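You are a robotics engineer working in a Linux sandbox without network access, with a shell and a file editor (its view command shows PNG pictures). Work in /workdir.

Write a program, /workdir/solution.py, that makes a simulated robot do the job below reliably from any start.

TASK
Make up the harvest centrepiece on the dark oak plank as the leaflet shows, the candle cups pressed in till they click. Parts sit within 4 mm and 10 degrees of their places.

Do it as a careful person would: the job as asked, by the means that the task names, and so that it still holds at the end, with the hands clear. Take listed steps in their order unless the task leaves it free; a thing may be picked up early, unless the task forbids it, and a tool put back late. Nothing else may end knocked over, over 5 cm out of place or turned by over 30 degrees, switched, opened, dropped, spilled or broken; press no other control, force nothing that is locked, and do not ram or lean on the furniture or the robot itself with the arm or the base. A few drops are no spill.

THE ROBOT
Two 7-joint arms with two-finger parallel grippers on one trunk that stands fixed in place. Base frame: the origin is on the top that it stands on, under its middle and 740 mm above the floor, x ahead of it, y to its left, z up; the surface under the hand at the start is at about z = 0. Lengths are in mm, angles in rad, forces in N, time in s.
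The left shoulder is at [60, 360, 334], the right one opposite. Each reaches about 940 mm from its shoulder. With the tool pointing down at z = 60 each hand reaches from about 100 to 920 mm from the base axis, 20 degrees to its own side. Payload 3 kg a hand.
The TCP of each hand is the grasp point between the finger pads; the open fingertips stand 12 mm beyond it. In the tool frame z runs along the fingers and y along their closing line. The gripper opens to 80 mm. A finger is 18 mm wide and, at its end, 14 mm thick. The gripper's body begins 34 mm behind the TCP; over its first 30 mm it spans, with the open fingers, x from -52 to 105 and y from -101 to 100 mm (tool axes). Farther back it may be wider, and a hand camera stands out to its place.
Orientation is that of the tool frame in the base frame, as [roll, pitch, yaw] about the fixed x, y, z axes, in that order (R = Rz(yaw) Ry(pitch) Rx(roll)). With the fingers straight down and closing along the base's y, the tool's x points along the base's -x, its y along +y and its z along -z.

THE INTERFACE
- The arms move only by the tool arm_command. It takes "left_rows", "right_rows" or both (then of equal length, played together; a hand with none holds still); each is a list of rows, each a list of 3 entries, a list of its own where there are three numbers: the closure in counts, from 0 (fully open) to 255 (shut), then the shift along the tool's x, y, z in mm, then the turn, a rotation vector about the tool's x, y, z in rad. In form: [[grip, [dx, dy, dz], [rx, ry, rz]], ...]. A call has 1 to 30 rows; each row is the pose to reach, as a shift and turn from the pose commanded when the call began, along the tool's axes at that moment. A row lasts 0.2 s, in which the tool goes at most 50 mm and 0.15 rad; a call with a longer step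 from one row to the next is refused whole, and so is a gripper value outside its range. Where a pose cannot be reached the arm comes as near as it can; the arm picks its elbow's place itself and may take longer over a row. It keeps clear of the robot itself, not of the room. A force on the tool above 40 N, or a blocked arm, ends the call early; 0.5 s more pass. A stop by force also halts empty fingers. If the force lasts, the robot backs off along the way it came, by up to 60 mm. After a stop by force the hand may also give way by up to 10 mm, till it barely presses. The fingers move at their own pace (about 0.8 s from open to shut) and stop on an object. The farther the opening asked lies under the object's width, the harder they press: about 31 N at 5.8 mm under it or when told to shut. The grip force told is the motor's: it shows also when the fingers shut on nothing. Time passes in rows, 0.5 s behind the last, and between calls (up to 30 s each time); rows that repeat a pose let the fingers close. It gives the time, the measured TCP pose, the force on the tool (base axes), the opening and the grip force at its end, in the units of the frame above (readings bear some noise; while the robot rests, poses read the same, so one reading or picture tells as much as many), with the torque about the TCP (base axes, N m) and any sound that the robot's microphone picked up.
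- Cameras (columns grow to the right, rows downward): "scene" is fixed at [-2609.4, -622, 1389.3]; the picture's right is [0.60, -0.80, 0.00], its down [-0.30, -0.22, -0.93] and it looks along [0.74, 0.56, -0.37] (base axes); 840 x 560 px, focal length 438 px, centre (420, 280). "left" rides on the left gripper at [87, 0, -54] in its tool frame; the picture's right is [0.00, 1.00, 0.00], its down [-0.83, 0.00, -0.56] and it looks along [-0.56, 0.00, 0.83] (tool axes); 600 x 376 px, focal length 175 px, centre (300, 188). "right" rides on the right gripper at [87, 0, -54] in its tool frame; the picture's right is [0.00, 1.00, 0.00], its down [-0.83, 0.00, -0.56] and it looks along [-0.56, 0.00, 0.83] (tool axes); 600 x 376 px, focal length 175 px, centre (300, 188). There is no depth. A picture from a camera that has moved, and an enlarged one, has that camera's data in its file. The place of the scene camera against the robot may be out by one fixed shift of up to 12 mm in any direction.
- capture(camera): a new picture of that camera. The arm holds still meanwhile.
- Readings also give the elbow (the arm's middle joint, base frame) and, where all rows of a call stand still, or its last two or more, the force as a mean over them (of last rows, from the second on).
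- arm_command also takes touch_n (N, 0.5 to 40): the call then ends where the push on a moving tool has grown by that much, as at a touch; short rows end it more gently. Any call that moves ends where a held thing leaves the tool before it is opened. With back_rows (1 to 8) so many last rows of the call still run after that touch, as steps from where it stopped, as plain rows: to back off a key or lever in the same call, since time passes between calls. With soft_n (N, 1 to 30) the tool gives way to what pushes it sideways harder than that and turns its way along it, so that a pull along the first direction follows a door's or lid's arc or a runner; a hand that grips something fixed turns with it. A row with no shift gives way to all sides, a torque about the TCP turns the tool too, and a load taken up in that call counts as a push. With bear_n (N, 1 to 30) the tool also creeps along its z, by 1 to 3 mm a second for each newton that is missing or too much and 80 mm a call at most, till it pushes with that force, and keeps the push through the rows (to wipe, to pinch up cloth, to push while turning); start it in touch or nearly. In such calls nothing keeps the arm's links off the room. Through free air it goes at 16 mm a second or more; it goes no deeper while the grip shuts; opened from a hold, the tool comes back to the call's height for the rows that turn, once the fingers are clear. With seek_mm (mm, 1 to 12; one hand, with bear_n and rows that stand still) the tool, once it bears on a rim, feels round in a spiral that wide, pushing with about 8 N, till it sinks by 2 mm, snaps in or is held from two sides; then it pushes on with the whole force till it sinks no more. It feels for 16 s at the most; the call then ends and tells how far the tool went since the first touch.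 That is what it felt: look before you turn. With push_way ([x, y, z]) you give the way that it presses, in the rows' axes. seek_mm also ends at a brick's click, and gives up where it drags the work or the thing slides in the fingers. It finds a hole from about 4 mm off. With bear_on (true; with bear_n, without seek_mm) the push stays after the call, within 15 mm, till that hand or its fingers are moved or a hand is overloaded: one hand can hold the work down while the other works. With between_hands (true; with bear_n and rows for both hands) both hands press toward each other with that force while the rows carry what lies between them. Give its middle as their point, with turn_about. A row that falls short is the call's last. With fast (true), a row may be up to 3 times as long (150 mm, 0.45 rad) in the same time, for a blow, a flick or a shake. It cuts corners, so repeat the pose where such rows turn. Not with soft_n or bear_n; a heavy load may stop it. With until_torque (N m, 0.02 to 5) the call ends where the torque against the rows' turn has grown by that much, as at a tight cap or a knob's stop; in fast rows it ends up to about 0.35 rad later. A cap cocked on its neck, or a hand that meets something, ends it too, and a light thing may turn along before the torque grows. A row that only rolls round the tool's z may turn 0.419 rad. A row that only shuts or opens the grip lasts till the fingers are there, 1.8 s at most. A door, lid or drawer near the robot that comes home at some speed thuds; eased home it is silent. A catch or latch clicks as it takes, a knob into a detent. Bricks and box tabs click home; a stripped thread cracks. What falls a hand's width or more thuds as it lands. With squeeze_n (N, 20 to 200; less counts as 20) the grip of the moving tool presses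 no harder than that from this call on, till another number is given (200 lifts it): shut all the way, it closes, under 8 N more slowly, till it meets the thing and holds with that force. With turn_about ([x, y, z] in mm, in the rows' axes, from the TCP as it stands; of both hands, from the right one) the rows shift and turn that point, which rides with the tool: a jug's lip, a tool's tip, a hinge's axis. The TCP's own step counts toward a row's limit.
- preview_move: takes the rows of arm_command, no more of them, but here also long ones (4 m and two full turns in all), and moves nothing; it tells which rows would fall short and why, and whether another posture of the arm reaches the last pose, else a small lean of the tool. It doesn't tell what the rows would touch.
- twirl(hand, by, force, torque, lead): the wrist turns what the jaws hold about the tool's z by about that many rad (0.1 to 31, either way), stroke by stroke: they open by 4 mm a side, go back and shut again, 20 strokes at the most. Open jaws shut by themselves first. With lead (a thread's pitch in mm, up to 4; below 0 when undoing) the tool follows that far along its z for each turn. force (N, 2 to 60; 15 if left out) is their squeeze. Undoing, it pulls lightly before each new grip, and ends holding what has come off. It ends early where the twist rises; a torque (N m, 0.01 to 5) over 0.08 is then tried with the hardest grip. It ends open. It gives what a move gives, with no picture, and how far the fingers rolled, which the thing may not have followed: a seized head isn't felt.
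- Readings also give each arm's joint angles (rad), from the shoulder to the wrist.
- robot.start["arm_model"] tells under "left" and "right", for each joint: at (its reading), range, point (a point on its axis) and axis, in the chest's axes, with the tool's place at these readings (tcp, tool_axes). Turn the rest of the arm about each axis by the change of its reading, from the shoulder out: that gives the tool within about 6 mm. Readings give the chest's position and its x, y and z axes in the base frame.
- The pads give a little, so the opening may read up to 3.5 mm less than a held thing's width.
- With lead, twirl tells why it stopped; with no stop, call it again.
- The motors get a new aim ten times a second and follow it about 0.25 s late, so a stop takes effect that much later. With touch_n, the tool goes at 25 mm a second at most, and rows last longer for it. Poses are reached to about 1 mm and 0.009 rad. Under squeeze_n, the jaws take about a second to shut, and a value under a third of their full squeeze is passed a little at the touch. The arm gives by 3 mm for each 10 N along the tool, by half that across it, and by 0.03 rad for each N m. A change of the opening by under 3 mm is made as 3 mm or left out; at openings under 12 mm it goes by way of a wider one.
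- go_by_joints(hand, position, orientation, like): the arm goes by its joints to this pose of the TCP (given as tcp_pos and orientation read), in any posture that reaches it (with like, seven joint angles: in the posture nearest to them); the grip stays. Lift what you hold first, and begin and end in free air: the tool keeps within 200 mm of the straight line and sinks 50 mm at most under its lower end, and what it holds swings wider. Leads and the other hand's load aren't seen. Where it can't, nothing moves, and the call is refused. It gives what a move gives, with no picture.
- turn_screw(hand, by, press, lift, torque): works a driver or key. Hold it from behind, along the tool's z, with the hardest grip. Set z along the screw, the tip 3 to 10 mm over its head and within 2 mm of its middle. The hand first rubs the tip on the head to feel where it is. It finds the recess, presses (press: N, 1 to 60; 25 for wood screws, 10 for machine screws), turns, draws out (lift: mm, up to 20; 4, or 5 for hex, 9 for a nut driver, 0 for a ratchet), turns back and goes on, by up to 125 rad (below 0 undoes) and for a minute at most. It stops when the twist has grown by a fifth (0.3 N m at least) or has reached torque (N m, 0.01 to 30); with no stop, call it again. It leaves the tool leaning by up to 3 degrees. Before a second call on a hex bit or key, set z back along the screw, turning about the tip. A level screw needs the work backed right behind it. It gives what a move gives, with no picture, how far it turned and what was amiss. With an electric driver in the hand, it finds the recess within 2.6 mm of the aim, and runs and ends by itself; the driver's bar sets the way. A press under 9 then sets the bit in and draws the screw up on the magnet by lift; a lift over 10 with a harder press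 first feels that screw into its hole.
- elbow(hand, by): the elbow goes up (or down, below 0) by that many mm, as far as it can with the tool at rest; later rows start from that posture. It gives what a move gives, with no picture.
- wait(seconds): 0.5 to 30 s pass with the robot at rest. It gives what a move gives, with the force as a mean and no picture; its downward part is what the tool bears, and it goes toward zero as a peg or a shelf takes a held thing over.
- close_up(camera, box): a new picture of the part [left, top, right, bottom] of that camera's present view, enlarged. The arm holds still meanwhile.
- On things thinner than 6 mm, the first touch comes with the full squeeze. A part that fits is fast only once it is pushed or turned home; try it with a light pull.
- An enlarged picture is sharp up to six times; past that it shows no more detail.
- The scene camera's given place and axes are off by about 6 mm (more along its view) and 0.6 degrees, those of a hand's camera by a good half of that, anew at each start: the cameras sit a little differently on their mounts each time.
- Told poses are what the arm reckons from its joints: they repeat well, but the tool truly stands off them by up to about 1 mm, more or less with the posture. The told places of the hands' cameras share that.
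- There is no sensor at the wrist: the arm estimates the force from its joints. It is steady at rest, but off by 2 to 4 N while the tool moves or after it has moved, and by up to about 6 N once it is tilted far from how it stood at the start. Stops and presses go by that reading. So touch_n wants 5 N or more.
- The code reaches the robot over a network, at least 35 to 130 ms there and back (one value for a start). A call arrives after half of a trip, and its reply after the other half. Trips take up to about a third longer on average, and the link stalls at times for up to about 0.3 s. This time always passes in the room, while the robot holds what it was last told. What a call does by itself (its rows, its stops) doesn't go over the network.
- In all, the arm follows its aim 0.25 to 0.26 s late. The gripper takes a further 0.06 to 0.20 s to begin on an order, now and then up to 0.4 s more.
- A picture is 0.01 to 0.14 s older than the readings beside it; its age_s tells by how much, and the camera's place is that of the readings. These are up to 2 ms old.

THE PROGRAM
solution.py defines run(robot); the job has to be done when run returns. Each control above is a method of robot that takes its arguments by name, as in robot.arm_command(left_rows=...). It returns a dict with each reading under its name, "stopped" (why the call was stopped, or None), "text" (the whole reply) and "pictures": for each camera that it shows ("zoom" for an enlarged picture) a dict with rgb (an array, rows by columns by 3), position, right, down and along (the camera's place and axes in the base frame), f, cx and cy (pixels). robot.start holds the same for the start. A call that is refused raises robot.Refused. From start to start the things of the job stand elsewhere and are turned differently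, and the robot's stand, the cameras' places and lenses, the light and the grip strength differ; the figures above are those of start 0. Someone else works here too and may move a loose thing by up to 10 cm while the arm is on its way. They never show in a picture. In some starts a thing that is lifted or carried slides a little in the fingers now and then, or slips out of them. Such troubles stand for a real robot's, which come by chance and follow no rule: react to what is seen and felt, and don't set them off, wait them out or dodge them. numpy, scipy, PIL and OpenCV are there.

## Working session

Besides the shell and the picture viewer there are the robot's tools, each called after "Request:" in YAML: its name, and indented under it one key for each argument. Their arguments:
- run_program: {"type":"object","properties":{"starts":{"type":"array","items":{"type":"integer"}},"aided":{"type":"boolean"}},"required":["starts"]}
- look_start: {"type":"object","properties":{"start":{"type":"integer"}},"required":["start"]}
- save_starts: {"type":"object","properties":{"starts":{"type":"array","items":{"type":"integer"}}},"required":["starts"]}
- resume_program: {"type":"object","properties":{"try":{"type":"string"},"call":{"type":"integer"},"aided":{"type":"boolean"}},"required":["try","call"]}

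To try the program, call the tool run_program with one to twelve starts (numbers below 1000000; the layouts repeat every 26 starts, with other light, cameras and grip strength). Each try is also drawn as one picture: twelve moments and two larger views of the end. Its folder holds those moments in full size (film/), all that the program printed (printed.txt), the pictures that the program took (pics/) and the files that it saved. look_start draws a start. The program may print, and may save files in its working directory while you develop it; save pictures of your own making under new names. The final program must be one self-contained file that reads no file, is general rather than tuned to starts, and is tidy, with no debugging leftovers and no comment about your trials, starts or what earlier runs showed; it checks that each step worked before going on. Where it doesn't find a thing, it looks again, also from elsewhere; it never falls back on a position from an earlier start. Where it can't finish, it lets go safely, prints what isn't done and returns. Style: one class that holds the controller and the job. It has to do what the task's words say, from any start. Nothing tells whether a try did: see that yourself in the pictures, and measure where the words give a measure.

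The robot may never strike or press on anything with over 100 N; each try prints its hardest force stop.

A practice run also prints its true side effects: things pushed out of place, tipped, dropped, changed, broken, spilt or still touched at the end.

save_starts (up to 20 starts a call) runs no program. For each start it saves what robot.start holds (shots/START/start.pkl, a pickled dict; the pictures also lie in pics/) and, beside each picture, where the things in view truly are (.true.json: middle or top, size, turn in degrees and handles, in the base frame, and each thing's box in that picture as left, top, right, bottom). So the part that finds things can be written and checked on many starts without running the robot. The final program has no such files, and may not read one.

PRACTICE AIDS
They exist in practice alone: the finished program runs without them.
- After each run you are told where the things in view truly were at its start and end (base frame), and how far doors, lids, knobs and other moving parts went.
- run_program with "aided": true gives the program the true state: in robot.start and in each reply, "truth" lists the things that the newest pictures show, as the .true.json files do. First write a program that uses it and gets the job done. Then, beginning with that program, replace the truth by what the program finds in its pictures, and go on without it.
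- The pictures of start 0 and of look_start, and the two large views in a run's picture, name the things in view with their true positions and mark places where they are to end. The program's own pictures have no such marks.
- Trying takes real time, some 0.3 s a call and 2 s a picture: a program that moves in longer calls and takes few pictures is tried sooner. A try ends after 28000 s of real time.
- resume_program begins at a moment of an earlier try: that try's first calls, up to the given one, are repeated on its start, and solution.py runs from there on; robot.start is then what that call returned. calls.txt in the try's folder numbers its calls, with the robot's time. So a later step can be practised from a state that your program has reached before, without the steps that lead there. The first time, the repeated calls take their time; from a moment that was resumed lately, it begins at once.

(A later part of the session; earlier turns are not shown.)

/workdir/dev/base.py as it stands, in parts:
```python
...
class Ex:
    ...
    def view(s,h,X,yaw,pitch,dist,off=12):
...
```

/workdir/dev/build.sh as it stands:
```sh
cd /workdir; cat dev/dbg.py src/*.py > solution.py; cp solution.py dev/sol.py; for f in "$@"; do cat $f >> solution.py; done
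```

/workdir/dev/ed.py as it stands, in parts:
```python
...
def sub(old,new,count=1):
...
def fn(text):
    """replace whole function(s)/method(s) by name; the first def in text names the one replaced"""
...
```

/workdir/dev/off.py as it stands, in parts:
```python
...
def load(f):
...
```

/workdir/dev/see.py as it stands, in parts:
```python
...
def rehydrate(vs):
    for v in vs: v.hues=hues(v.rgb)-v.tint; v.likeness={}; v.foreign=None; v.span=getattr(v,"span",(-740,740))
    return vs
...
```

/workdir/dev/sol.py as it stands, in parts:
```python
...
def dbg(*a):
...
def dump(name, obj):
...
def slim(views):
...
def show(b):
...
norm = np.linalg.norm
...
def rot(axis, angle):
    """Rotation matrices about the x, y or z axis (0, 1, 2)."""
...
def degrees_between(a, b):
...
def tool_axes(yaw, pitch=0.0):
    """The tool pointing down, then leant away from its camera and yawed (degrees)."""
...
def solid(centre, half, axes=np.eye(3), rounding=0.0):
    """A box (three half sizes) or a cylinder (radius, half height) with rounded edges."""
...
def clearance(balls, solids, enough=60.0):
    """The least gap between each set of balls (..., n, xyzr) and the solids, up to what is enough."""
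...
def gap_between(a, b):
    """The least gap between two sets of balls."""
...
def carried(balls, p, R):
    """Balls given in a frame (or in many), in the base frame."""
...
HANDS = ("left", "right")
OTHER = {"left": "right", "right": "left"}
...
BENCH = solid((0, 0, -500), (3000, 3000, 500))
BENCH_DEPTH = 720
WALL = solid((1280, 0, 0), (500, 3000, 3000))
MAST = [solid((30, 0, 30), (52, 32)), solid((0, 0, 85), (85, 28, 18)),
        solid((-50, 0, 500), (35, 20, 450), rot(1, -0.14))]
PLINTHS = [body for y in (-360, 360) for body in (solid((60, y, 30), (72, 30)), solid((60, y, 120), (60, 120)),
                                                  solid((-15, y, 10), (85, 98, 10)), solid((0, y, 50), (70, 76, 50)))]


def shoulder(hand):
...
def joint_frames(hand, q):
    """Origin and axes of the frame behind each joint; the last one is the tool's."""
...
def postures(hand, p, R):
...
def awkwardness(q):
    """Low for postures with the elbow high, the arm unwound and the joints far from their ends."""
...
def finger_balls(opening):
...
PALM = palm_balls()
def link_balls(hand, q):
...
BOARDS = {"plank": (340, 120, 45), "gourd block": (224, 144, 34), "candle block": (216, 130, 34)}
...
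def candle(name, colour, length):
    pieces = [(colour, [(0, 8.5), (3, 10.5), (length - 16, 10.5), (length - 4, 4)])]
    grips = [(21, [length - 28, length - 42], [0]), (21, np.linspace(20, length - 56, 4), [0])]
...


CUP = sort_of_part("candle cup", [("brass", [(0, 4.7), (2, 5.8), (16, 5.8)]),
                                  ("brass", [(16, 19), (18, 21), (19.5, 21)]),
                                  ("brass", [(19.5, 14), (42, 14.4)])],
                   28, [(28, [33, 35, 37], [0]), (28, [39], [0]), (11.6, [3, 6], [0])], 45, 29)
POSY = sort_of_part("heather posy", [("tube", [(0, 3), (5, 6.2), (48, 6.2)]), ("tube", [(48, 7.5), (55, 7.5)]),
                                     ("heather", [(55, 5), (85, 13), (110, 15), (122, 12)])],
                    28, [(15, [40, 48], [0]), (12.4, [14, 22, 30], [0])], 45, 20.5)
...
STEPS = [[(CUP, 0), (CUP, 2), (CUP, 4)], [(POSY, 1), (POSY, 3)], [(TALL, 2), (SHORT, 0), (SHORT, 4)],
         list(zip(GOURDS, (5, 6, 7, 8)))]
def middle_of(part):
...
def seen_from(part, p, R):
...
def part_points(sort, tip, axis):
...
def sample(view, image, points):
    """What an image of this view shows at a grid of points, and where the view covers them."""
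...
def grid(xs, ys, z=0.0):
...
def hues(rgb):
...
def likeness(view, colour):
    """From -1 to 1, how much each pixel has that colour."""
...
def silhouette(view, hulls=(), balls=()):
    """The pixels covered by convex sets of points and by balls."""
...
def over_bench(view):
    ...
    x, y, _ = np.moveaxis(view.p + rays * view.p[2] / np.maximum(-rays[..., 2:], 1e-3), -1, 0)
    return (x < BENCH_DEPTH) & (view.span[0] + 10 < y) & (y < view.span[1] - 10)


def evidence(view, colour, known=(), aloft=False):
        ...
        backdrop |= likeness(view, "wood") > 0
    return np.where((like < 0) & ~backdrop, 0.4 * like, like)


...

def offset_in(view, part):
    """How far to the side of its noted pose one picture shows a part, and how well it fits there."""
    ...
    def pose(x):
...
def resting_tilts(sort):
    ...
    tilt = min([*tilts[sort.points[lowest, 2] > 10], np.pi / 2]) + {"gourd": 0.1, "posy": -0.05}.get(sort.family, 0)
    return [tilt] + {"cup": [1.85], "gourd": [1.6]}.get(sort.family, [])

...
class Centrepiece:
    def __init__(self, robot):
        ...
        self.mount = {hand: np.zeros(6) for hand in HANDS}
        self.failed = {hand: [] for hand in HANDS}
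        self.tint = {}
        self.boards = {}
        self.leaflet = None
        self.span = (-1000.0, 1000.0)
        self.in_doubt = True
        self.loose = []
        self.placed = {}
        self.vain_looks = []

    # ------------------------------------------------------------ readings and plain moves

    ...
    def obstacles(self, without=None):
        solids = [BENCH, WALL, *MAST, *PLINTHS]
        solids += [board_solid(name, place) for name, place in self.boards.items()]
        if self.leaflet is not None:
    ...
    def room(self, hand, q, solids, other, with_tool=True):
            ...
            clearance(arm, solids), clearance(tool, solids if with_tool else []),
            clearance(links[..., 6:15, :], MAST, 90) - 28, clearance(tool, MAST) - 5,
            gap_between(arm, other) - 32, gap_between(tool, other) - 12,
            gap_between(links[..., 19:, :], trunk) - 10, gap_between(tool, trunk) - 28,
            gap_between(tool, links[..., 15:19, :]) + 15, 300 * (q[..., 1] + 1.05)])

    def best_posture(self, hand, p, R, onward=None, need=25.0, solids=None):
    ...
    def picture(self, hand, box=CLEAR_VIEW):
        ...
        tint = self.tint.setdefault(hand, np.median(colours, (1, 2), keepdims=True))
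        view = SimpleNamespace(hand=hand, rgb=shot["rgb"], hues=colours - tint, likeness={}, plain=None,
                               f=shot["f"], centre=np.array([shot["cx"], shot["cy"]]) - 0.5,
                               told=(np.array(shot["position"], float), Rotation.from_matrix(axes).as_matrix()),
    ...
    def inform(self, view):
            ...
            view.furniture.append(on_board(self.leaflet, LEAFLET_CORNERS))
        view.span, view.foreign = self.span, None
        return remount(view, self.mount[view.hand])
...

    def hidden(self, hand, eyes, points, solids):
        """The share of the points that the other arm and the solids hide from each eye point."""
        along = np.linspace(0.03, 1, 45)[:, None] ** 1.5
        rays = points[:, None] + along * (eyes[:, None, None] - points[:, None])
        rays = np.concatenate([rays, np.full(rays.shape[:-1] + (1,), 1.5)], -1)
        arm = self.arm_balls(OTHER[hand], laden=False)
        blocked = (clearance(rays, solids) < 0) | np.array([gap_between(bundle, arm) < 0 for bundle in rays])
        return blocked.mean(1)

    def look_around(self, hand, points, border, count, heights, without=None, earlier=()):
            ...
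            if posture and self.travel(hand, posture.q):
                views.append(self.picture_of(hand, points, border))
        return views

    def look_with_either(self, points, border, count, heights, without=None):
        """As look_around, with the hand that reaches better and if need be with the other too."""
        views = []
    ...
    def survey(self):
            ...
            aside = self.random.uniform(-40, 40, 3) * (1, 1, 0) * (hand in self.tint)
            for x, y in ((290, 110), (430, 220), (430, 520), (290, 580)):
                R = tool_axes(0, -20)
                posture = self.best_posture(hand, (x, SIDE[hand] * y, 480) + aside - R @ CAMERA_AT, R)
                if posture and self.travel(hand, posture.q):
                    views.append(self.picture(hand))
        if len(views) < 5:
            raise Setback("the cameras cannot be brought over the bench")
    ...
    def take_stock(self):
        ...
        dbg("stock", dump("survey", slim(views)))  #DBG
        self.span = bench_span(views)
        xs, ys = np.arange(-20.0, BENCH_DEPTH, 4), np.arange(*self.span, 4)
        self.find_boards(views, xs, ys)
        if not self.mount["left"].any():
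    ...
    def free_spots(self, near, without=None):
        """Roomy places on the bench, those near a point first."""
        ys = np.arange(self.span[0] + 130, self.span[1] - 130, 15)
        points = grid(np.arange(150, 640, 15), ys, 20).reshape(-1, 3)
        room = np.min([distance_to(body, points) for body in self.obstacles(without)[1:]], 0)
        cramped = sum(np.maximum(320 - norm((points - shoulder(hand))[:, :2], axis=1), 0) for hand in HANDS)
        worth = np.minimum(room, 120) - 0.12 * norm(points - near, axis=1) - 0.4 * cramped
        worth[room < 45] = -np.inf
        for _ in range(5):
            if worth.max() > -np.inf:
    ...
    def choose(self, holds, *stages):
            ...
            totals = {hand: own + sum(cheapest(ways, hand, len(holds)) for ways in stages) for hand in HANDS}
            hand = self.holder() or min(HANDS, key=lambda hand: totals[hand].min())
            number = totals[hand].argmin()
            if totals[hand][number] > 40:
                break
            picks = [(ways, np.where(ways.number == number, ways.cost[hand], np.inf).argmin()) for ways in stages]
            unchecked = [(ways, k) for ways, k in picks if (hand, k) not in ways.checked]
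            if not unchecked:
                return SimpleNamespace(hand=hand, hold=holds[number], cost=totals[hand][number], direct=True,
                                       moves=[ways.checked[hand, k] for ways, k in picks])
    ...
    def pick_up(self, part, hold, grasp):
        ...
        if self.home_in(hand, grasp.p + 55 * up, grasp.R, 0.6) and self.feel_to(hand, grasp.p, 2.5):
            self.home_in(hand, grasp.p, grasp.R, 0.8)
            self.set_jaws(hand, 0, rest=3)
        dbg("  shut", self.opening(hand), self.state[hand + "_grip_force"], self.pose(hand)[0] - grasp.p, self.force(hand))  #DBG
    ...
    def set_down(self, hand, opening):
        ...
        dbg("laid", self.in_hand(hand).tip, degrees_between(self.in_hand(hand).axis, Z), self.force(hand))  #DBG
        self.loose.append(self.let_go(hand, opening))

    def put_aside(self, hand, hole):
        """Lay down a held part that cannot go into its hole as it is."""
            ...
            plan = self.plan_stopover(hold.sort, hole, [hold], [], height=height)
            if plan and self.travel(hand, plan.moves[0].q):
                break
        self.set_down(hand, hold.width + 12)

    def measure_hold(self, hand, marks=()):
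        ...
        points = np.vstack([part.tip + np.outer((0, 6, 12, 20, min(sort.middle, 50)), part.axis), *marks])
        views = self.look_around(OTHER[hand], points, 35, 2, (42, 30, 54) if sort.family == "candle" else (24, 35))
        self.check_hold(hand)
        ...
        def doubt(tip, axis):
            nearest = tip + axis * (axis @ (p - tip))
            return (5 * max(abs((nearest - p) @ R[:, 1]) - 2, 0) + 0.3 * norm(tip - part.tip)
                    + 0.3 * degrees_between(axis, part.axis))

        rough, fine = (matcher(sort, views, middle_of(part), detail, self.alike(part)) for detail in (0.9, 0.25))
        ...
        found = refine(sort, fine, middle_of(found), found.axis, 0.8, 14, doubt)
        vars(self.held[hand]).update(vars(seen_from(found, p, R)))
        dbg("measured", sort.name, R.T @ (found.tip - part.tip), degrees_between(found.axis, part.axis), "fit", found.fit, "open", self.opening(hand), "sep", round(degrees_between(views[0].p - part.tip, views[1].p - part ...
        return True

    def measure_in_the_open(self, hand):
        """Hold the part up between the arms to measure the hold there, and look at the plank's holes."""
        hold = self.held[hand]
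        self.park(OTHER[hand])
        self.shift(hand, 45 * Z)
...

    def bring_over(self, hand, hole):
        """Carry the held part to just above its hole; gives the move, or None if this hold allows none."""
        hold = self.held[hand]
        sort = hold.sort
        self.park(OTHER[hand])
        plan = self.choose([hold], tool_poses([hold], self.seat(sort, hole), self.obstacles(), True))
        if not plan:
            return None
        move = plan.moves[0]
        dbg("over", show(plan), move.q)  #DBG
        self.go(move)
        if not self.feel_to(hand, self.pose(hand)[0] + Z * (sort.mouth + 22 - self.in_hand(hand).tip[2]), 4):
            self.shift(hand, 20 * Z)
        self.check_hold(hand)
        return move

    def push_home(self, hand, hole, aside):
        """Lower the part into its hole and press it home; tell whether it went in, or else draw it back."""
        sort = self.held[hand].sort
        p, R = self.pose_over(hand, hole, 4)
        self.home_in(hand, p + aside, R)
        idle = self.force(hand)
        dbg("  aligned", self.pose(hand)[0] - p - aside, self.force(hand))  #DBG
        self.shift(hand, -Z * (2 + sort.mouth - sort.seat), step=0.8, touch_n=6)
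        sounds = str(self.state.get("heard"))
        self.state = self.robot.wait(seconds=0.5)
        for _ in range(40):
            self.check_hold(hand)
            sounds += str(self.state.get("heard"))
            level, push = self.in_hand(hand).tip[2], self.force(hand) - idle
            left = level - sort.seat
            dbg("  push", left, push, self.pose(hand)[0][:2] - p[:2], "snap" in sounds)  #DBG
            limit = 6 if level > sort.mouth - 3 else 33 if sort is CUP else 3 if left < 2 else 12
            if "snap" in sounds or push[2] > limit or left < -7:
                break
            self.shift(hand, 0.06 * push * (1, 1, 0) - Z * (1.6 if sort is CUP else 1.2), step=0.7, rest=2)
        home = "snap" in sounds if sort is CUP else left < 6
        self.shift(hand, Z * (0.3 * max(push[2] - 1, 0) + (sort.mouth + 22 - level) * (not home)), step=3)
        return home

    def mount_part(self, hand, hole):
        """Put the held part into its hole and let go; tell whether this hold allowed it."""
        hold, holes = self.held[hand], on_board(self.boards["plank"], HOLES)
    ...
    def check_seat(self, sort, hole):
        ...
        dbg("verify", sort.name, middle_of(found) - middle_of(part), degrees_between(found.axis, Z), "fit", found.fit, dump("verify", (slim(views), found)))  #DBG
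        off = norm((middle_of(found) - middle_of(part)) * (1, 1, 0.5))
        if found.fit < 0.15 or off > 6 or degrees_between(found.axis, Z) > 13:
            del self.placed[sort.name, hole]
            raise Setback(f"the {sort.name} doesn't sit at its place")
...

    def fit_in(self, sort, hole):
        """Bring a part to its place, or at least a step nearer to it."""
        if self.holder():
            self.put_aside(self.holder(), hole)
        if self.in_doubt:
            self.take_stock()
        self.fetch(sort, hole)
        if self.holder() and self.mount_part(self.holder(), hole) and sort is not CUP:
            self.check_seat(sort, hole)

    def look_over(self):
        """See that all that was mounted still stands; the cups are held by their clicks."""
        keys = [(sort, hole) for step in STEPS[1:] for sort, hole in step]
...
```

View /workdir/runs/019_start33/film.png

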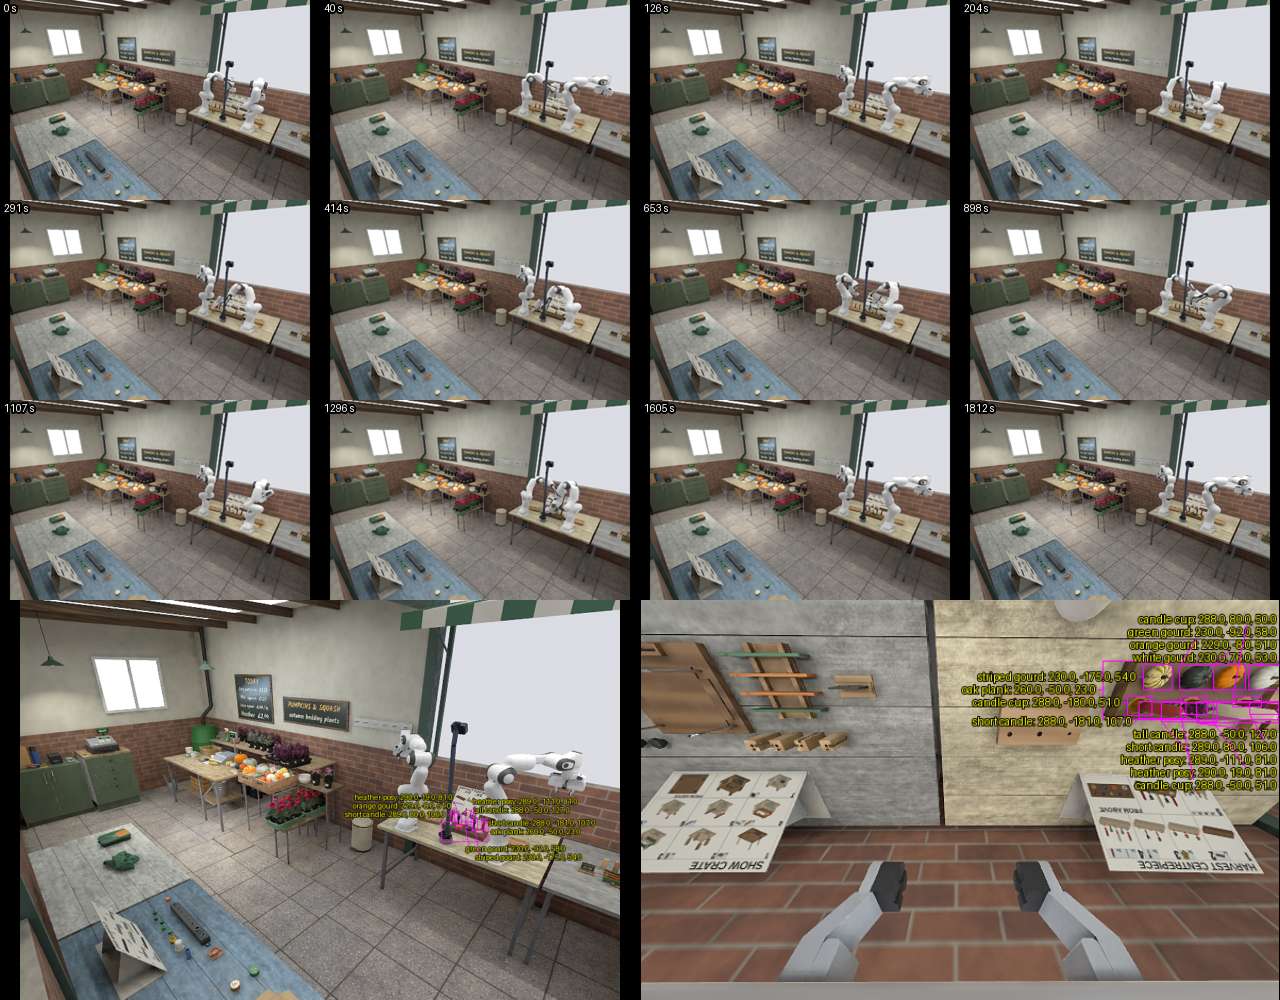

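```bash
cd /workdir/dev && sed -n '/^def overhead/,/^def find_board/p' ../src/30_vision.py; sed -n '/^def find_leaflet/,/^def find_hole/p' ../src/30_vision.py; cat > t_wall.py <<'E'
from off import *
import json,re
T=open('/workdir/truths.txt').read().split('-- ')[1:]
L=[]
for n in range(26):
    s=pickle.load(open('/workdir/shots/%d/start.pkl'%n,'rb')); o=[]
    for h in HANDS:
        p=s['pictures'][h]; v=SimpleNamespace(p=np.array(p['position']),R=np.column_stack([p['right'],p['down'],p['along']]),f=p['f'],centre=np.array([p['cx'],p['cy']])-.5)
        xs=np.arange(500,1000,2.); ys=np.arange(-700,500,4.)
        H=hues(p['rgb']); a,seen=sample(v,H[0],grid(xs,ys)); a0=np.median(a[:40][seen[:40]])
        red=(a-a0>0.15)&seen; red[:70]=0
        first=xs[red.argmax(0)][red.any(0)&(abs(ys-v.p[1])<330)]; o.append(np.percentile(first,(10,30)) if len(first) else None)
    m=re.search(r'leaflet (\d+) (-?\d+).*\| (-?\d+) ',T[n]); print(n,m and m.groups(),*o)
E
python3 t_wall.py
```

```text
def overhead(views, maps, points):
    """The mean of what the views' maps show at a grid of points."""
    values, seen = map(np.array, zip(*[sample(view, image, points) for view, image in zip(views, maps)]))
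    return ((values * seen).sum(0) / np.maximum(seen.sum(0), min(len(views), 1.5))).astype(np.float32)


def bench_span(views):
    """From where to where the bench reaches sideways."""
    ys = np.arange(-1000.0, 1000, 5)
    maps = [np.maximum(likeness(view, "bench"), 0) for view in views]
    share = cv2.blur(overhead(views, maps, grid(np.arange(150.0, 650, 5), ys)), (3, 1)).mean(0)
    beyond = np.concatenate([ys[share < 0.15], [-1000, 1000]])
    return beyond[beyond < -250].max(), beyond[beyond > 250].min()


def fit_outline(views, colour, shape, start, spread, rounds=12):
    """The place (x, y, yaw) at which a convex shape covers most of a colour and least of the bench."""
    maps = [np.maximum(likeness(view, colour), 0) - np.maximum(likeness(view, "bench"), 0.1) for view in views]
    maps = [cv2.resize(image, None, fx=0.5, fy=0.5, interpolation=cv2.INTER_AREA) for image in maps]

    def score(place):
        points = shape(place)
        return sum(image[fill(np.zeros(image.shape, np.uint8), project(view, points) / 2 - 0.25) > 0].sum()
                   for view, image in zip(views, maps))

    place = climb(score, start, (spread, spread, spread / 200), rounds)
    return place, score(place)


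def find_board(views, name, xs, ys, others):
def find_leaflet(views):
    return max((fit_outline(views, "paper", lambda at: on_board(at, LEAFLET_CORNERS), (530, y, 0), 30)
                for y in (-150, 0, 150)), key=lambda found: found[1])[0]


def find_hole(view, guess, radius, reach):
0 ('643', '-32', '-94') [786. 806.] [640. 778.]
1 ('630', '-54', '-90') [700. 708.] [788. 788.]
2 ('631', '153', '-89') [770. 772.] [763. 776.]
3 ('621', '-126', '-82') [712.4 718. ] [640. 786.]
4 ('632', '197', '-91') [797.6 806. ] [724. 776.]
5 ('611', '293', '-94') [670. 914.] [780. 784.]
6 ('641', '253', '-93') [665.6 774. ] [717.6 780. ]
7 ('597', '-19', '-92') [640. 654.] [742.  743.4]
8 ('623', '-112', '-85') [742. 774.] [784. 788.]
9 ('640', '111', '-86') [816. 818.] [640. 640.]
10 ('585', '14', '-78') [690. 780.] [784. 784.]
11 ('621', '148', '-90') [768.6 780. ] [778. 778.]
12 ('584', '188', '-85') [708. 718.] [694.4 754. ]
13 ('612', '128', '-87') [771.2 782. ] [698.2 733.8]
14 ('586', '217', '-93') [715.6 786. ] [786. 786.]
15 ('598', '275', '-94') [742.  753.2] [784. 786.]
16 ('610', '161', '-89') [684.8 692. ] [748. 780.]
17 ('632', '164', '-92') [754.6 764. ] [784. 784.]
18 ('642', '94', '-94') [780. 780.] [712.4 729.2]
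19 ('604', '145', '-90') [755.6 772. ] [697.4 782. ]
20 ('628', '269', '-93') [781.2 804. ] [715.4 780. ]
21 ('604', '89', '-91') [640.  730.8] [790. 792.]
22 ('586', '5', '-89') [712. 782.] [700.4 714. ]
23 ('615', '-251', '-92') [680. 696.] [798.  799.2]
24 ('638', '10', '-94') [783.2 784. ] [786. 788.]
25 ('617', '-80', '-83') [648. 684.] [640. 808.]
```

```bash
cd /workdir/dev && cat > t_gr.py <<'E'
from see import *
R={}
for run in sorted(glob.glob('/workdir/runs/01[89]_start*')):
    for f in sorted(glob.glob(run+'/d*_hold.pkl')):
        vs,p=pickle.load(open(f,'rb')); rehydrate(vs); o=[]
        for v in vs[:2]:
            pts=p.tip+np.outer(np.arange(2,9),p.axis); x,s=sample(v,cv2.blur(likeness(v,p.sort.pieces[0][0]),(5,5)),pts[None]); o.append(x.mean() if s.all() else -2)
        R.setdefault(p.sort.name if 'candle' in p.sort.family else p.sort.family,[]).append((round(float(min(o)),2),run[-2:]+':'+f[-11:-9]))
for k,v in R.items(): print(k,len(v),sorted(v)[:14])
E
python3 t_gr.py
```

```text
cup 44 [(-1.0, '36:03'), (-0.73, '46:03'), (0.31, '12:05'), (0.36, '36:05'), (0.53, '33:03'), (0.55, '12:03'), (0.55, '48:07'), (0.56, '36:03'), (0.56, '46:05'), (0.68, '24:03'), (0.7, '46:07'), (0.73, '36:07'), (0.73, '46:07'), (0.77, '12:07')]
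posy 40 [(-1.0, '39:12'), (-1.0, '46:09'), (-1.0, '46:11'), (-1.0, '46:13'), (-1.0, '46:15'), (-1.0, '46:17'), (-1.0, '46:19'), (-1.0, '46:21'), (-1.0, '46:23'), (-0.51, '12:10'), (1.0, '12:11'), (1.0, '12:11'), (1.0, '12:14'), (1.0, '12:14')]
tall candle 12 [(0.46, '24:16'), (0.59, '36:17'), (0.85, '36:16'), (0.9, '36:23'), (0.98, '12:17'), (0.99, '12:17'), (1.0, '29:23'), (1.0, '33:17'), (1.0, '39:15'), (1.0, '46:15'), (1.0, '48:20'), (1.0, '49:15')]
short candle 19 [(1.0, '12:22'), (1.0, '24:19'), (1.0, '24:22'), (1.0, '29:26'), (1.0, '29:29'), (1.0, '33:20'), (1.0, '33:23'), (1.0, '36:20'), (1.0, '36:23'), (1.0, '36:26'), (1.0, '36:29'), (1.0, '39:18'), (1.0, '39:21'), (1.0, '46:21')]
gourd 35 [(-2.0, '36:37'), (-2.0, '39:43'), (-2.0, '46:36'), (-1.0, '39:33'), (-1.0, '39:38'), (-1.0, '39:47'), (-0.57, '39:31'), (-0.53, '24:36'), (-0.5, '33:37'), (-0.2, '24:33'), (-0.06, '46:41'), (0.0, '33:33'), (0.04, '29:40'), (0.14, '46:40')]
```

```bash
cd /workdir && cat > /tmp/e.py <<'E'
import sys; sys.path.insert(0,'/workdir/dev')
from ed import *
sub('''BENCH_DEPTH = 720
WALL = solid((1280, 0, 0), (500, 3000, 3000))
''','')
sub('''        solid((-50, 0, 500), (35, 20, 450), rot(1, -0.14))]
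''','''        solid((-50, 0, 500), (35, 20, 450), rot(1, -0.14)), solid((-120, 0, 920), (80, 80, 90))]
''')
sub('''solid((0, y, 50), (70, 76, 50)))]
''','''solid((0, y, 50), (70, 76, 50)))]
KEEP_OUT = [solid((60, y, 0), (104, 165), rounding=25) for y in (-360, 360)]  # the robot lets no hand in there
''')
sub('''    return (x < BENCH_DEPTH) & (view.span[0] + 10 < y) & (y < view.span[1] - 10)
''','''    right, left, depth = view.extent
    return (x < depth - 20) & (right + 10 < y) & (y < left - 10)
''')
sub('''    return np.where((like < 0) & ~backdrop, 0.4 * like, like)
''','''    like = np.where((like < 0) & ~backdrop, 0.4 * like, like)
    return np.where(silhouette(view, view.screens), 0.15 * like, like)
''')
fn('''def bench_span(views):
    """How far the bench reaches to the right, to the left and ahead, where the wall is."""
    xs, ys = np.arange(150.0, 850, 5), np.arange(-1000.0, 1000, 5)
    bench = overhead(views, [np.maximum(likeness(view, "bench"), 0) for view in views], grid(xs, ys))
    beyond = np.append(ys[cv2.blur(bench, (3, 1))[xs < 650].mean(0) < 0.15], (-1000, 1000))
    right, left = beyond[beyond < -250].max(), beyond[beyond > 250].min()
    share = bench[:, (right < ys) & (ys < left)].mean(1)
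    return right, left, min([*xs[(xs > 670) & (share < 0.15)], 820])
''')
sub('def bench_span(','def bench_extent(')
sub('        self.span = (-1000.0, 1000.0)\n','        self.extent = (-1000.0, 1000.0, 720.0)\n')
sub('        self.vain_looks = []\n','        self.vain_looks = []\n        self.stopovers = []\n')
sub('''        solids = [BENCH, WALL, *MAST, *PLINTHS]
''','''        wall = solid((self.extent[2] + 490, 0, 0), (500, 3000, 3000))
        solids = [BENCH, wall, *MAST, *PLINTHS]
''')
sub('''            clearance(links[..., 6:15, :], MAST, 90) - 28, clearance(tool, MAST) - 5,
            gap_between(arm, other) - 32, gap_between(tool, other) - 12,
            gap_between(links[..., 19:, :], trunk) - 10, gap_between(tool, trunk) - 28,
            gap_between(tool, links[..., 15:19, :]) + 15, 300 * (q[..., 1] + 1.05)])
''','''            clearance(links[..., 6:15, :], MAST, 90) - 28, clearance(tool, MAST) - 5, clearance(tool, KEEP_OUT),
            gap_between(arm, other) - 32, gap_between(tool, other[2:]) - 20,
            gap_between(links[..., 19:, :], trunk) - 10, gap_between(tool, trunk[..., 2:, :]) - 20,
            gap_between(tool, links[..., 15:19, :]) + 15, 300 * (q[..., 1] + 1.05), 860 - links[..., 2].max(-1)])
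''')
sub('likeness={}, plain=None,\n','likeness={}, plain=None, screens=[],\n')
sub('view.span, view.foreign = self.span, None','view.extent, view.foreign = self.extent, None')
fn('''    def hidden(self, hand, eyes, points, solids):
        """The share of the points that the other arm and the solids hide from each eye point, or nearly do."""
        along = np.linspace(0.03, 1, 45)[:, None] ** 1.5
        rays = points[:, None] + along * (eyes[:, None, None] - points[:, None])
        rays = np.concatenate([rays, np.full(rays.shape[:-1] + (1,), 1.5)], -1)
        arm = self.arm_balls(OTHER[hand], laden=False)
        blocked = (clearance(rays, solids) < 0) | np.array([gap_between(bundle, arm) < 0 for bundle in rays])
        return (blocked + 0.3 * (clearance(rays + along * (0, 0, 0, 30), solids) < 0)).mean(1)
''')
sub('''                views.append(self.picture_of(hand, points, border))
        return views
''','''                views.append(self.picture_of(hand, points, border))
                views[-1].screens = [part_points(part.sort, part.tip, part.axis) for part in self.parts()
                                     if part is not without and (middle_of(part) - target)[:2] @ ways[k, :2] > 0]
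        return views
''')
sub('''            for x, y in ((290, 110), (430, 220), (430, 520), (290, 580)):
                R = tool_axes(0, -20)
''','''            for x, y, pitch in ((290, 110, -20), (430, 220, -20), (430, 380, 0), (430, 520, -20), (290, 580, -20)):
                R = tool_axes(0, pitch)
''')
sub('if len(views) < 5:','if len(views) < 7:')
sub('''        self.span = bench_span(views)
        xs, ys = np.arange(-20.0, BENCH_DEPTH, 4), np.arange(*self.span, 4)
''','''        right, left, depth = self.extent = bench_extent(views)
        dbg("extent", self.extent)  #DBG
        xs, ys = np.arange(-20.0, depth - 30, 4), np.arange(right, left, 4)
''')
sub('''        ys = np.arange(self.span[0] + 130, self.span[1] - 130, 15)
        points = grid(np.arange(150, 640, 15), ys, 20).reshape(-1, 3)
''','''        right, left, depth = self.extent
        points = grid(np.arange(150, depth - 160, 15), np.arange(right + 130, left - 130, 15), 20).reshape(-1, 3)
''')
sub('''        worth[room < 45] = -np.inf
''','''        worth -= 150 * sum(norm(points - used, axis=1) < 90 for used in self.stopovers)
        worth[room < 45] = -np.inf
''')
sub('''        self.loose.append(self.let_go(hand, opening))
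''','''        self.loose.append(self.let_go(hand, opening))
        self.stopovers.append(middle_of(self.loose[-1]))
''')
sub('''                    self.failed = {hand: [] for hand in HANDS}
                    return True''','''                    self.failed, self.stopovers = {hand: [] for hand in HANDS}, []
                    return True''')
sub('''            self.home_in(hand, grasp.p, grasp.R, 0.8)
            self.set_jaws''','''            if not self.state["stopped"]:
                self.home_in(hand, grasp.p, grasp.R, 0.8)
            self.set_jaws''')
sub('''    return [tilt] + {"cup": [1.85], "gourd": [1.6]}.get(sort.family, [])''','''    return {"cup": [tilt, 1.85], "gourd": [tilt, 1.6], "candle": [0, tilt]}.get(sort.family, [tilt])''')
sub('''            if plan and self.travel(hand, plan.moves[0].q):
                break
        self.set_down(hand, hold.width + 12)
''','''            if plan:
                self.lay_down(plan.moves[0])
                return
        raise Setback(f"the {hold.sort.name} can be neither mounted nor laid down as it is held")
''')
sub('''def offset_in(''','''def tip_shows(view, part):
    """Whether a picture shows a part's tip where its pose has it."""
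    like = cv2.blur(likeness(view, part.sort.pieces[0][0]), (5, 5))
    values, seen = sample(view, like, part.tip + np.outer(np.arange(2, 12), part.axis)[None])
    return seen.all() and values.mean() > -0.4


def offset_in(''')
sub('''            nearest = tip + axis * (axis @ (p - tip))
            return (5 * max(abs((nearest - p) @ R[:, 1]) - 2, 0) + 0.3 * norm(tip - part.tip)
                    + 0.3 * degrees_between(axis, part.axis))
''','''            slide = tip - part.tip + (axis - part.axis) * (part.axis @ (p - part.tip))
            aside = (tip + axis * (axis @ (p - tip)) - p) @ R[:, 1]
            return (5 * max(abs(aside) - 2, 0) + 10 * max(norm(slide) - 12, 0) + 0.3 * norm(tip - part.tip)
                    + 0.3 * degrees_between(axis, part.axis))
''')
sub('''        vars(self.held[hand]).update(vars(seen_from(found, p, R)))
        dbg("measured"''','''        dbg("measured"''')
sub('''dump("hold", (slim(views), found)))  #DBG
        return True
''','''dump("hold", (slim(views), found)))  #DBG
        if not all(tip_shows(view, found) for view in views[:2]):
            dbg("NO TIP")  #DBG
            return False
        vars(self.held[hand]).update(vars(seen_from(found, p, R)))
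        return True
''')
sub('else (24, 35))','else (24, 35, 46))')
fn('''    def bring_over(self, hand, hole):
        """Carry the held part to just above its hole; gives the move, or None if this hold allows none."""
        hold = self.held[hand]
        for _ in range(4):
            self.park(OTHER[hand])
            plan = self.choose([hold], tool_poses([hold], self.seat(hold.sort, hole), self.obstacles(), True))
            dbg("over", show(plan), plan and plan.moves[0].q)  #DBG
            if plan and self.travel(hand, plan.moves[0].q):
                lower = self.pose(hand)[0] + Z * (hold.sort.mouth + 22 - self.in_hand(hand).tip[2])
                if not self.feel_to(hand, lower, 4):
                    self.shift(hand, 20 * Z)
                self.check_hold(hand)
                return plan.moves[0]
        return None
''')
fn('''    def push_home(self, hand, hole, aside):
        """Lower the part into its hole; tell whether it went in, or else draw it back.

        A cup is pressed till it clicks. The others fit loosely and are frail: they sink the last bit by themselves."""
        sort = self.held[hand].sort
        p, R = self.pose_over(hand, hole, 4)
        self.home_in(hand, p + aside, R)
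        idle = self.force(hand)
        dbg("  aligned", self.pose(hand)[0] - p - aside, self.force(hand))  #DBG
        self.shift(hand, -Z * (2 + sort.mouth - sort.seat), step=0.8, touch_n=5)
        sounds = str(self.state.get("heard"))
        self.state = self.robot.wait(seconds=0.5)
        for _ in range(40):
            self.check_hold(hand)
            sounds += str(self.state.get("heard"))
            level, push = self.in_hand(hand).tip[2], self.force(hand) - idle
            left = level - sort.seat
            dbg("  push", left, push, self.pose(hand)[0][:2] - p[:2], "snap" in sounds)  #DBG
            limit = 3.5 if sort is not CUP else 6 if level > sort.mouth - 3 else 33
            if "snap" in sounds or push[2] > limit or left < (-7 if sort is CUP else 1.3):
                break
            self.shift(hand, 0.06 * push * (1, 1, 0) - Z * (1.6 if sort is CUP else 1.2), step=0.7, rest=2)
        home = "snap" in sounds if sort is CUP else left < 8
        self.shift(hand, Z * (0.3 * max(push[2] - 1, 0) + (sort.mouth + 22 - level) * (not home)), step=3)
        return home
''')
fn('''    def fit_in(self, sort, hole):
        """Bring a part to its place, or at least a step nearer to it."""
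        if self.in_doubt:
            self.take_stock()
        if not self.holder():
            self.fetch(sort, hole)
        hand = self.holder()
        if hand and not self.mount_part(hand, hole):
            self.put_aside(hand, hole)
        elif hand and sort is not CUP:
            self.check_seat(sort, hole)
''')
sub('''        try:
            if self.holder():
                self.put_aside(self.holder(), self.to_do()[0][1])
        except (Setback, self.robot.Refused) as trouble:
            print(f"While letting go: {trouble}.")
''','''        hand = self.holder()
        for release in (lambda: self.put_aside(hand, self.to_do()[0][1]), lambda: self.set_down(hand, 60)):
            try:
                if self.holder():
                    release()
            except (Setback, self.robot.Refused) as trouble:
                print(f"While letting go: {trouble}.")
''')
E
python3 /tmp/e.py && sh dev/build.sh && grep -n "span" src/*.py | grep -v spans; for r in 018_29 019_24 019_33 019_39 019_46 019_48 019_49; do sh dev/lg.sh $r | grep verify | sed 's/verify \(\w\+\) \w\+/\1/; s/fit//' | awk '{printf "%s %s%s/%s ", substr($1,1,3), $4, $5, $6}'; echo; done
```

```text
hea 3.48]6.77/0.63 hea 0.78]2.9/0.58 tal 1.61]1.06/0.56 sho 2.99]0.97/0.93 sho 3.52]0.35/0.9 whi -0.26]0.94/0.81 ora -0.6]3.56/0.72 gre -1.4]3.34/0.52 str -0.89]1.17/0.69 hea 1.69]6.64/0.57 
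hea 1.27]0.64/0.54 hea 2.06]5.69/0.55 tal 0.53]0.69/0.67 sho 3.94]0.4/0.91 sho 4.35]1.17/0.87 whi 0.7]2.67/0.69 ora -1.]1.42/0.78 gre -1.57]1.61/0.4 str -0.09]3.2/0.79 hea 0.61]1.95/0.52 hea 2.37]6.95/0.42 gre -1.38]2.22/0.41 
hea 0.72]4.94/0.52 hea 2.72]2.69/0.45 tal 2.12]0.41/0.59 sho 3.24]0.85/0.9 sho 4.]0.68/0.88 whi 0.51]0.59/0.64 ora -0.51]0.32/0.9 gre -0.45]1.14/0.71 str -0.31]0.99/0.64 hea 1.17]6.05/0.55 hea 0.65]4.93/0.51 
hea 2.37]3.36/0.58 hea 2.35]4.57/0.47 tal 2.76]0.17/0.66 sho 3.37]0.38/0.92 sho 2.83]0.32/0.9 whi 0.89]2.25/0.19 ora -0.61]0.9/0.8 
hea 2.19]4.38/0.43 hea 1.52]7.47/0.5 tal 0.]1.07/0.59 sho 4.48]0.06/0.88 sho 3.43]0.42/0.88 whi 0.28]0.35/0.76 ora -0.72]2.55/0.9 gre -0.84]2.09/0.6 str 0.18]1.02/0.75 hea -0.07]5.21/0.42 hea 1.34]6.37/0.4 
hea 0.69]5.42/0.5 hea 1.84]1.56/0.52 tal 0.98]0.16/0.71 sho 2.5]0.39/0.91 sho 4.44]0.73/0.78 whi 0.35]1.06/0.83 ora -0.58]0.68/0.87 gre -0.79]2.24/0.21 str -0.75]0.34/0.72 hea 1.7]7.12/0.48 hea 3.5]8.31/0.37 gre -0.87]3.03/0.39 
hea 3.75]1.69/0.48 hea 3.57]6.87/0.51 tal -0.2]0.69/0.5 sho 3.88]0.7/0.9 sho 3.39]0.3/0.92 whi 0.24]0.4/0.79 ora -0.72]1.2/0.89 gre -0.31]1.16/0.71 str 0.08]0.95/0.76 hea 4.92]5.33/0.41 
```

```bash
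cd /workdir && cat > /tmp/e.py <<'E'
import sys; sys.path.insert(0,'/workdir/dev')
from ed import *
sub('(length - 16, 10.5), (length - 4, 4)','(length - 13, 10.5), (length - 1, 4)')
sub('''        off = norm((middle_of(found) - middle_of(part)) * (1, 1, 0.5))
        if found.fit < 0.15 or off > 6 or degrees_between(found.axis, Z) > 13:
''','''        off = np.abs(middle_of(found) - middle_of(part)) / (5, 5, 7 if sort is POSY else 4)
        if found.fit < 0.15 or off.max() > 1 or degrees_between(found.axis, Z) > 13:
''')
E
python3 /tmp/e.py && sh dev/build.sh && cd dev && sed -i 's/c.span=bench_span(d\[.S.\])/c.extent=(*bench_extent(d["S"])[:2],742 if "33" in f else 780)/' t_plan.py t_why.py && sed -i 's/v.span=getattr(v,"span",(-740,740))/v.extent=getattr(v,"extent",(-740,740,740)); v.screens=getattr(v,"screens",[])/' see.py && cat > t_mount.py <<'E'
from t_plan import *
import re
T=open('/workdir/truths.txt').read().split('-- ')[1:]
def one(n):
    c=mock(); c.extent=(-700,560,742 if n==7 else 780)
    for nm in list(BOARDS)+['leaflet']:
        m=re.search(nm+r' (-?\d+) (-?\d+).*\| (-?\d+) ',T[n])
        if not m: continue
        x,y,a=map(float,m.groups()); a=np.radians(a)
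        if nm=='leaflet': a+=np.pi/2; c.leaflet=np.array([x-96*np.cos(a),y-96*np.sin(a),a])
        else: c.boards[nm]=np.array([x,y,a])
    o='%2d %s'%(n,c.boards['plank'].round(1))
    for s,h in sum(STEPS,[]):
        seat=c.seat(s,h); H=holds(s,s.grips[0]); p=c.choose(H,tool_poses(H,seat,c.obstacles(),True)); c.placed[s.name,h]=seat
        if cost_of(p)>3: o+=' %s%d:%s'%(s.name[:3],h,show(p))
    return o
if __name__=='__main__':
    for r in Pool(2).map(one,range(26)): print(r)
E
time python3 t_mount.py; time python3 t_plan.py
```

```text
 0 [ 310.  -100.    -1.6] str8:L3/l0/a0/s0/h0.0/o12/w46
 1 [292.  -54.   -2.6]
 2 [296.  224.   -1.6] whi5:L10/l8/a8/s0/h0.1/o12/w46 ora6:R3/l0/a0/s0/h0.6/o12/w47
 3 [324.  -87.   -1.6] str8:L4/l16/a-16/s0/h0.6/o12/w46
 4 [309.  193.   -2.3] whi5:L3/l0/a0/s0/h0.1/o12/w46 ora6:R4/l0/a0/s0/h0.6/o12/w47 gre7:R3/l8/a-8/s0/h0.0/o12/w44
 5 [291.  160.   -2.6] ora6:R4/l0/a0/s0/h0.1/o12/w47 str8:R3/l24/a24/s0/h0.6/o12/w46
 6 [306.  195.   -1.6] whi5:L7/l8/a-8/s0/h0.6/o12/w46 ora6:R3/l0/a0/s0/h0.6/o12/w47
 7 [260.  -50.   -1.6] ora6:R3/l0/a0/s0/h0.6/o12/w47
 8 [386.  -29.   -1.6]
 9 [329.  157.   -1.6] whi5:R5/l48/a48/s0/h0.6/o12/w46 ora6:R3/l0/a0/s0/h0.6/o12/w47
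10 [ 248.  -129.     0.3] whi5:NONE ora6:L3/l0/a0/s0/h0.6/o12/w47
11 [266.  161.   -1.4] whi5:NONE ora6:R3/l0/a0/s0/h0.1/o12/w47
12 [182.  165.    0.1] whi5:R5/l16/a-16/s0/h0.1/o12/w46
13 [306.   97.   -1.6] whi5:R3/l16/a-16/s0/h0.6/o12/w46
14 [345.  101.   -1.4]
15 [314.  170.   -1.6] whi5:R5/l0/a0/s0/h0.0/o12/w46 ora6:R3/l0/a0/s0/h0.1/o12/w47
16 [239.   98.    1.4]
17 [310.  100.   -1.6] whi5:R4/l16/a-16/s0/h0.6/o12/w46
18 [321.  130.   -1.5] whi5:R4/l16/a-16/s0/h0.6/o12/w46
19 [259.  180.    1.6] ora6:R3/l0/a0/s0/h0.1/o12/w47 str8:R3/l16/a-16/s0/h0.1/o12/w46
20 [250.  205.    0.1]
21 [258.  -21.    1.5]
22 [246.  105.    2.9] hea3:R4/l48/a48/s0/h0.1/o12/w15 str8:NONE
23 [ 269.  -200.     1.8]
24 [332.  126.   -1.6] whi5:R4/l16/a-16/s0/h0.6/o12/w46
25 [286. -39.  -3.] str8:L4/l0/a0/s0/h0.1/o12/w46
12 hea82:>R13/l12,11/a88/s0/h1.1/o18/w15(2s) 28s
24 hea82:>L8/l14,13/a96/s0/h0.6/o18/w15(2s) hea87:>L10/l10,5/a-88/s0/h1.1/o18/w15(3s) gre142:>R12/l39,40/a104/s0/h0.1/o18/w44(3s) 30s
29 whi138:>R12/l18,30/a-120/s0/h0.0/o18/w46(4s) gre93:>R13/l30,25/a88/s0/h1.1/o6/w44(3s) str143:>R22/l54,42/a-144/s-38/h4.1/o18/w46(7s) 32s
33 gre57:>R11/l23,7/a-72/s0/h0.1/o18/w44(3s) str144:>R12/l33,50/a112/s0/h0.6/o18/w46(4s) 29s
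36 can2:R10/l30,32/a32/s0/h0.0/o6/w28(2s) hea84:>R8/l4,5/a88/s0/h0.1/o18/w15(2s) whi136:>R25/l41,34/a-96/s0/h0.1/o18/w46(17s) gre140:>R9/l37,39/a104/s0/h0.0/o18/w44(3s) 40s
39 gre146:>R14/l29,61/a128/s20/h2.0/o6/w44(5s) 28s
44 hea82:>L7/l14,13/a96/s0/h0.6/o18/w15(2s) ora55:>L13/l9,13/a-48/s20/h0.8/o18/w47(4s) 30s
46 hea82:R12/l26,56/a56/s0/h0.1/o6/w15(1s) ora57:>L10/l15,19/a-40/s20/h0.8/o18/w47(11s) gre94:>R11/l16,20/a80/s38/h3.1/o18/w44(3s) 31s
48 hea83:>L10/l16,13/a96/s0/h1.1/o18/w15(2s) hea81:>R14/l10,10/a80/s0/h0.6/o18/w15(2s) gre129:>L15/l24,47/a112/s38/h3.5/o18/w44(3s) str2:>R24/l42,24/a-40/s0/h0.0/o18/w46(23s) 49s
49 whi138:>R14/l53,26/a-88/s-20/h1.0/o18/w46(3s) ora144:>R9/l32,52/a112/s0/h0.1/o18/w47(3s) 28s
real	2m45.393s
user	4m53.518s
sys	0m12.042s

real	3m20.693s
user	5m18.791s
sys	0m6.200s
```

```bash
cd /workdir/dev && cat > t_tight.py <<'E'
from t_mount import *
def world(n,upto):
    c=mock(); c.extent=(-700,560,742 if n==7 else 780)
    for nm in list(BOARDS)+['leaflet']:
        m=re.search(nm+r' (-?\d+) (-?\d+).*\| (-?\d+) ',T[n])
        if not m: continue
        x,y,a=map(float,m.groups()); a=np.radians(a)
        if nm=='leaflet': a+=np.pi/2; c.leaflet=np.array([x-96*np.cos(a),y-96*np.sin(a),a])
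        else: c.boards[nm]=np.array([x,y,a])
    for s,h in sum(STEPS,[]):
        if h==upto: return c,s
        c.placed[s.name,h]=c.seat(s,h)
def terms(c,hand,q):
    S=c.obstacles(); other=c.arm_balls(OTHER[hand]); links, other = link_balls(hand, q), other[other[:, 3] > 7]
    trunk, arm = links[..., :9, :], links[..., 6:, :]; tool = carried(np.vstack([PALM,finger_balls(52)]), *joint_frames(hand, q)[-1])
    return np.array([clearance(arm,S),clearance(links[..., 6:15, :], MAST, 90) - 28, clearance(tool, MAST) - 5, clearance(tool, KEEP_OUT),
            gap_between(arm, other) - 32, gap_between(tool, other[2:]) - 20, gap_between(links[..., 19:, :], trunk) - 10, gap_between(tool, trunk[..., 2:, :]) - 20,
            gap_between(tool, links[..., 15:19, :]) + 15, 300 * (q[..., 1] + 1.05)])
N='arm-S arm-mast tool-mast keep arm-oth tool-oth wr-trunk tool-trunk tool-fore q2'.split()
def go(a):
    n,h=a; c,s=world(n,h); seat=c.seat(s,h); out=['== %d %s'%(n,seat.tip)]
    for g in s.grips[:2]:
        H=holds(s,g); w=tool_poses(H,seat,c.obstacles(),True); r=[]
        ok=np.flatnonzero(clearance(carried(np.vstack([PALM,finger_balls(52)]),w.p,w.R),KEEP_OUT)>-8); out.append('%d %d'%(len(w.p),len(ok)))
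        for k in ok[::max(1,len(ok)//400)]:
            for hand in HANDS:
                q=postures(hand,w.p[k],w.R[k])
                if len(q):
                    G=terms(c,hand,q); sc=np.minimum(G.min(0),25)-awkwardness(q); b=sc.argmax(); hd=H[w.number[k]]
                    r.append((sc[b],hand,'a%.0f s%.0f yaw%.0f gap %.0f %s awk %.1f risk %.1f'%(np.degrees(np.arctan2(hd.axis[0],-hd.axis[2])),np.degrees(np.arcsin(hd.axis[1])),np.degrees(np.arctan2(w.R[k][1,0],w.R[k][0,0])),G[:,b].min(),N[G[:,b].argmin()],awkwardness(q[b]),w.risk[k])+str(q[b])))
        for hand in HANDS: out+=[x[1][0]+' '+x[2] for x in sorted([x for x in r if x[1]==hand],reverse=True)[:3]]
    return '\n'.join(out)
if __name__=='__main__':
    for r in Pool(2).map(go,[(10,5),(11,5),(22,8),(2,5)]): print(r)
E
time python3 t_tight.py; sh lg.sh 019_48 | awk '/===== striped/{f=1} f' | grep "over\|direct\|SHORT" | cut -c1-160
```

```text
== 10 [ 139.58 -198.06   23.  ]
86 6
l a0 s0 yaw90 gap -22 arm-oth awk 0.6 risk 4.6[ 1.15  0.53  0.26  2.15 -0.28  0.49  0.05]
l a0 s0 yaw90 gap -22 arm-oth awk 0.6 risk 4.6[ 1.14  0.52  0.27  2.15 -0.28  0.5   0.05]
l a0 s0 yaw90 gap -23 arm-oth awk 0.5 risk 4.6[ 1.14  0.52  0.27  2.15 -0.28  0.51  0.05]
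r a0 s0 yaw90 gap 25 keep awk 2.1 risk 4.6[ 0.61  0.14  0.86  2.97  2.23 -0.13  0.8 ]
r a0 s0 yaw90 gap 25 wr-trunk awk 2.2 risk 4.6[ 0.45  0.14  1.01  2.97  2.23 -0.15  0.8 ]
r a0 s0 yaw90 gap 25 keep awk 2.5 risk 4.6[ 0.48  0.14  0.92  2.93  2.42 -0.17  0.55]
0 0
== 11 [220.99 281.41  23.  ]
47 0
0 0
== 22 [133.02 166.33  23.  ]
114 61
l a-8 s0 yaw70 gap 16 wr-trunk awk 4.0 risk 4.4[ 0.25  0.13  0.63  2.87 -2.71 -0.11  1.67]
l a0 s0 yaw110 gap -3 keep awk 1.8 risk 2.3[ 0.47  0.22  1.06  2.92  2.1  -0.22 -1.81]
l a0 s0 yaw110 gap -3 keep awk 1.8 risk 1.7[ 0.38  0.23  1.15  2.92  2.09 -0.25 -1.81]
r a0 s0 yaw110 gap -3 keep awk 0.5 risk 1.7[ 0.81  0.51  0.57  2.25 -0.56  0.52 -3.24]
r a0 s0 yaw110 gap -3 keep awk 0.5 risk 1.7[ 0.82  0.52  0.56  2.25 -0.56  0.51 -3.24]
r a0 s0 yaw110 gap -3 keep awk 0.6 risk 1.7[ 0.84  0.52  0.55  2.25 -0.56  0.51 -3.24]
0 0
== 2 [266. 349.  23.]
181 71
l a0 s0 yaw-20 gap 28 arm-S awk 1.8 risk 3.8[-0.57  0.21  0.93  2.9   2.16 -0.2   0.98]
l a0 s0 yaw-20 gap 26 arm-S awk 1.8 risk 3.4[-0.71  0.22  1.08  2.92  2.1  -0.23  1.05]
l a0 s0 yaw-20 gap 32 arm-S awk 1.9 risk 3.4[-0.75  0.22  1.12  2.91  2.15 -0.24  0.98]
r a0 s0 yaw-20 gap -9 arm-oth awk 2.8 risk 3.8[ 0.55  1.57  1.41  1.25 -1.52  1.42 -1.  ]
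r a0 s0 yaw-20 gap -10 arm-oth awk 2.7 risk 3.4[ 0.55  1.56  1.4   1.25 -1.5   1.41 -1.  ]
r a0 s0 yaw-20 gap -12 arm-oth awk 2.6 risk 3.4[ 0.55  1.55  1.39  1.25 -1.49  1.41 -1.  ]
0 0
direct 0 R5/l1,0/a0/s0/h0.1/o18/w46
over R3/l0/a0/s0/h0.1/o12/w46 
real	0m4.349s
user	0m7.064s
sys	0m0.592s
```

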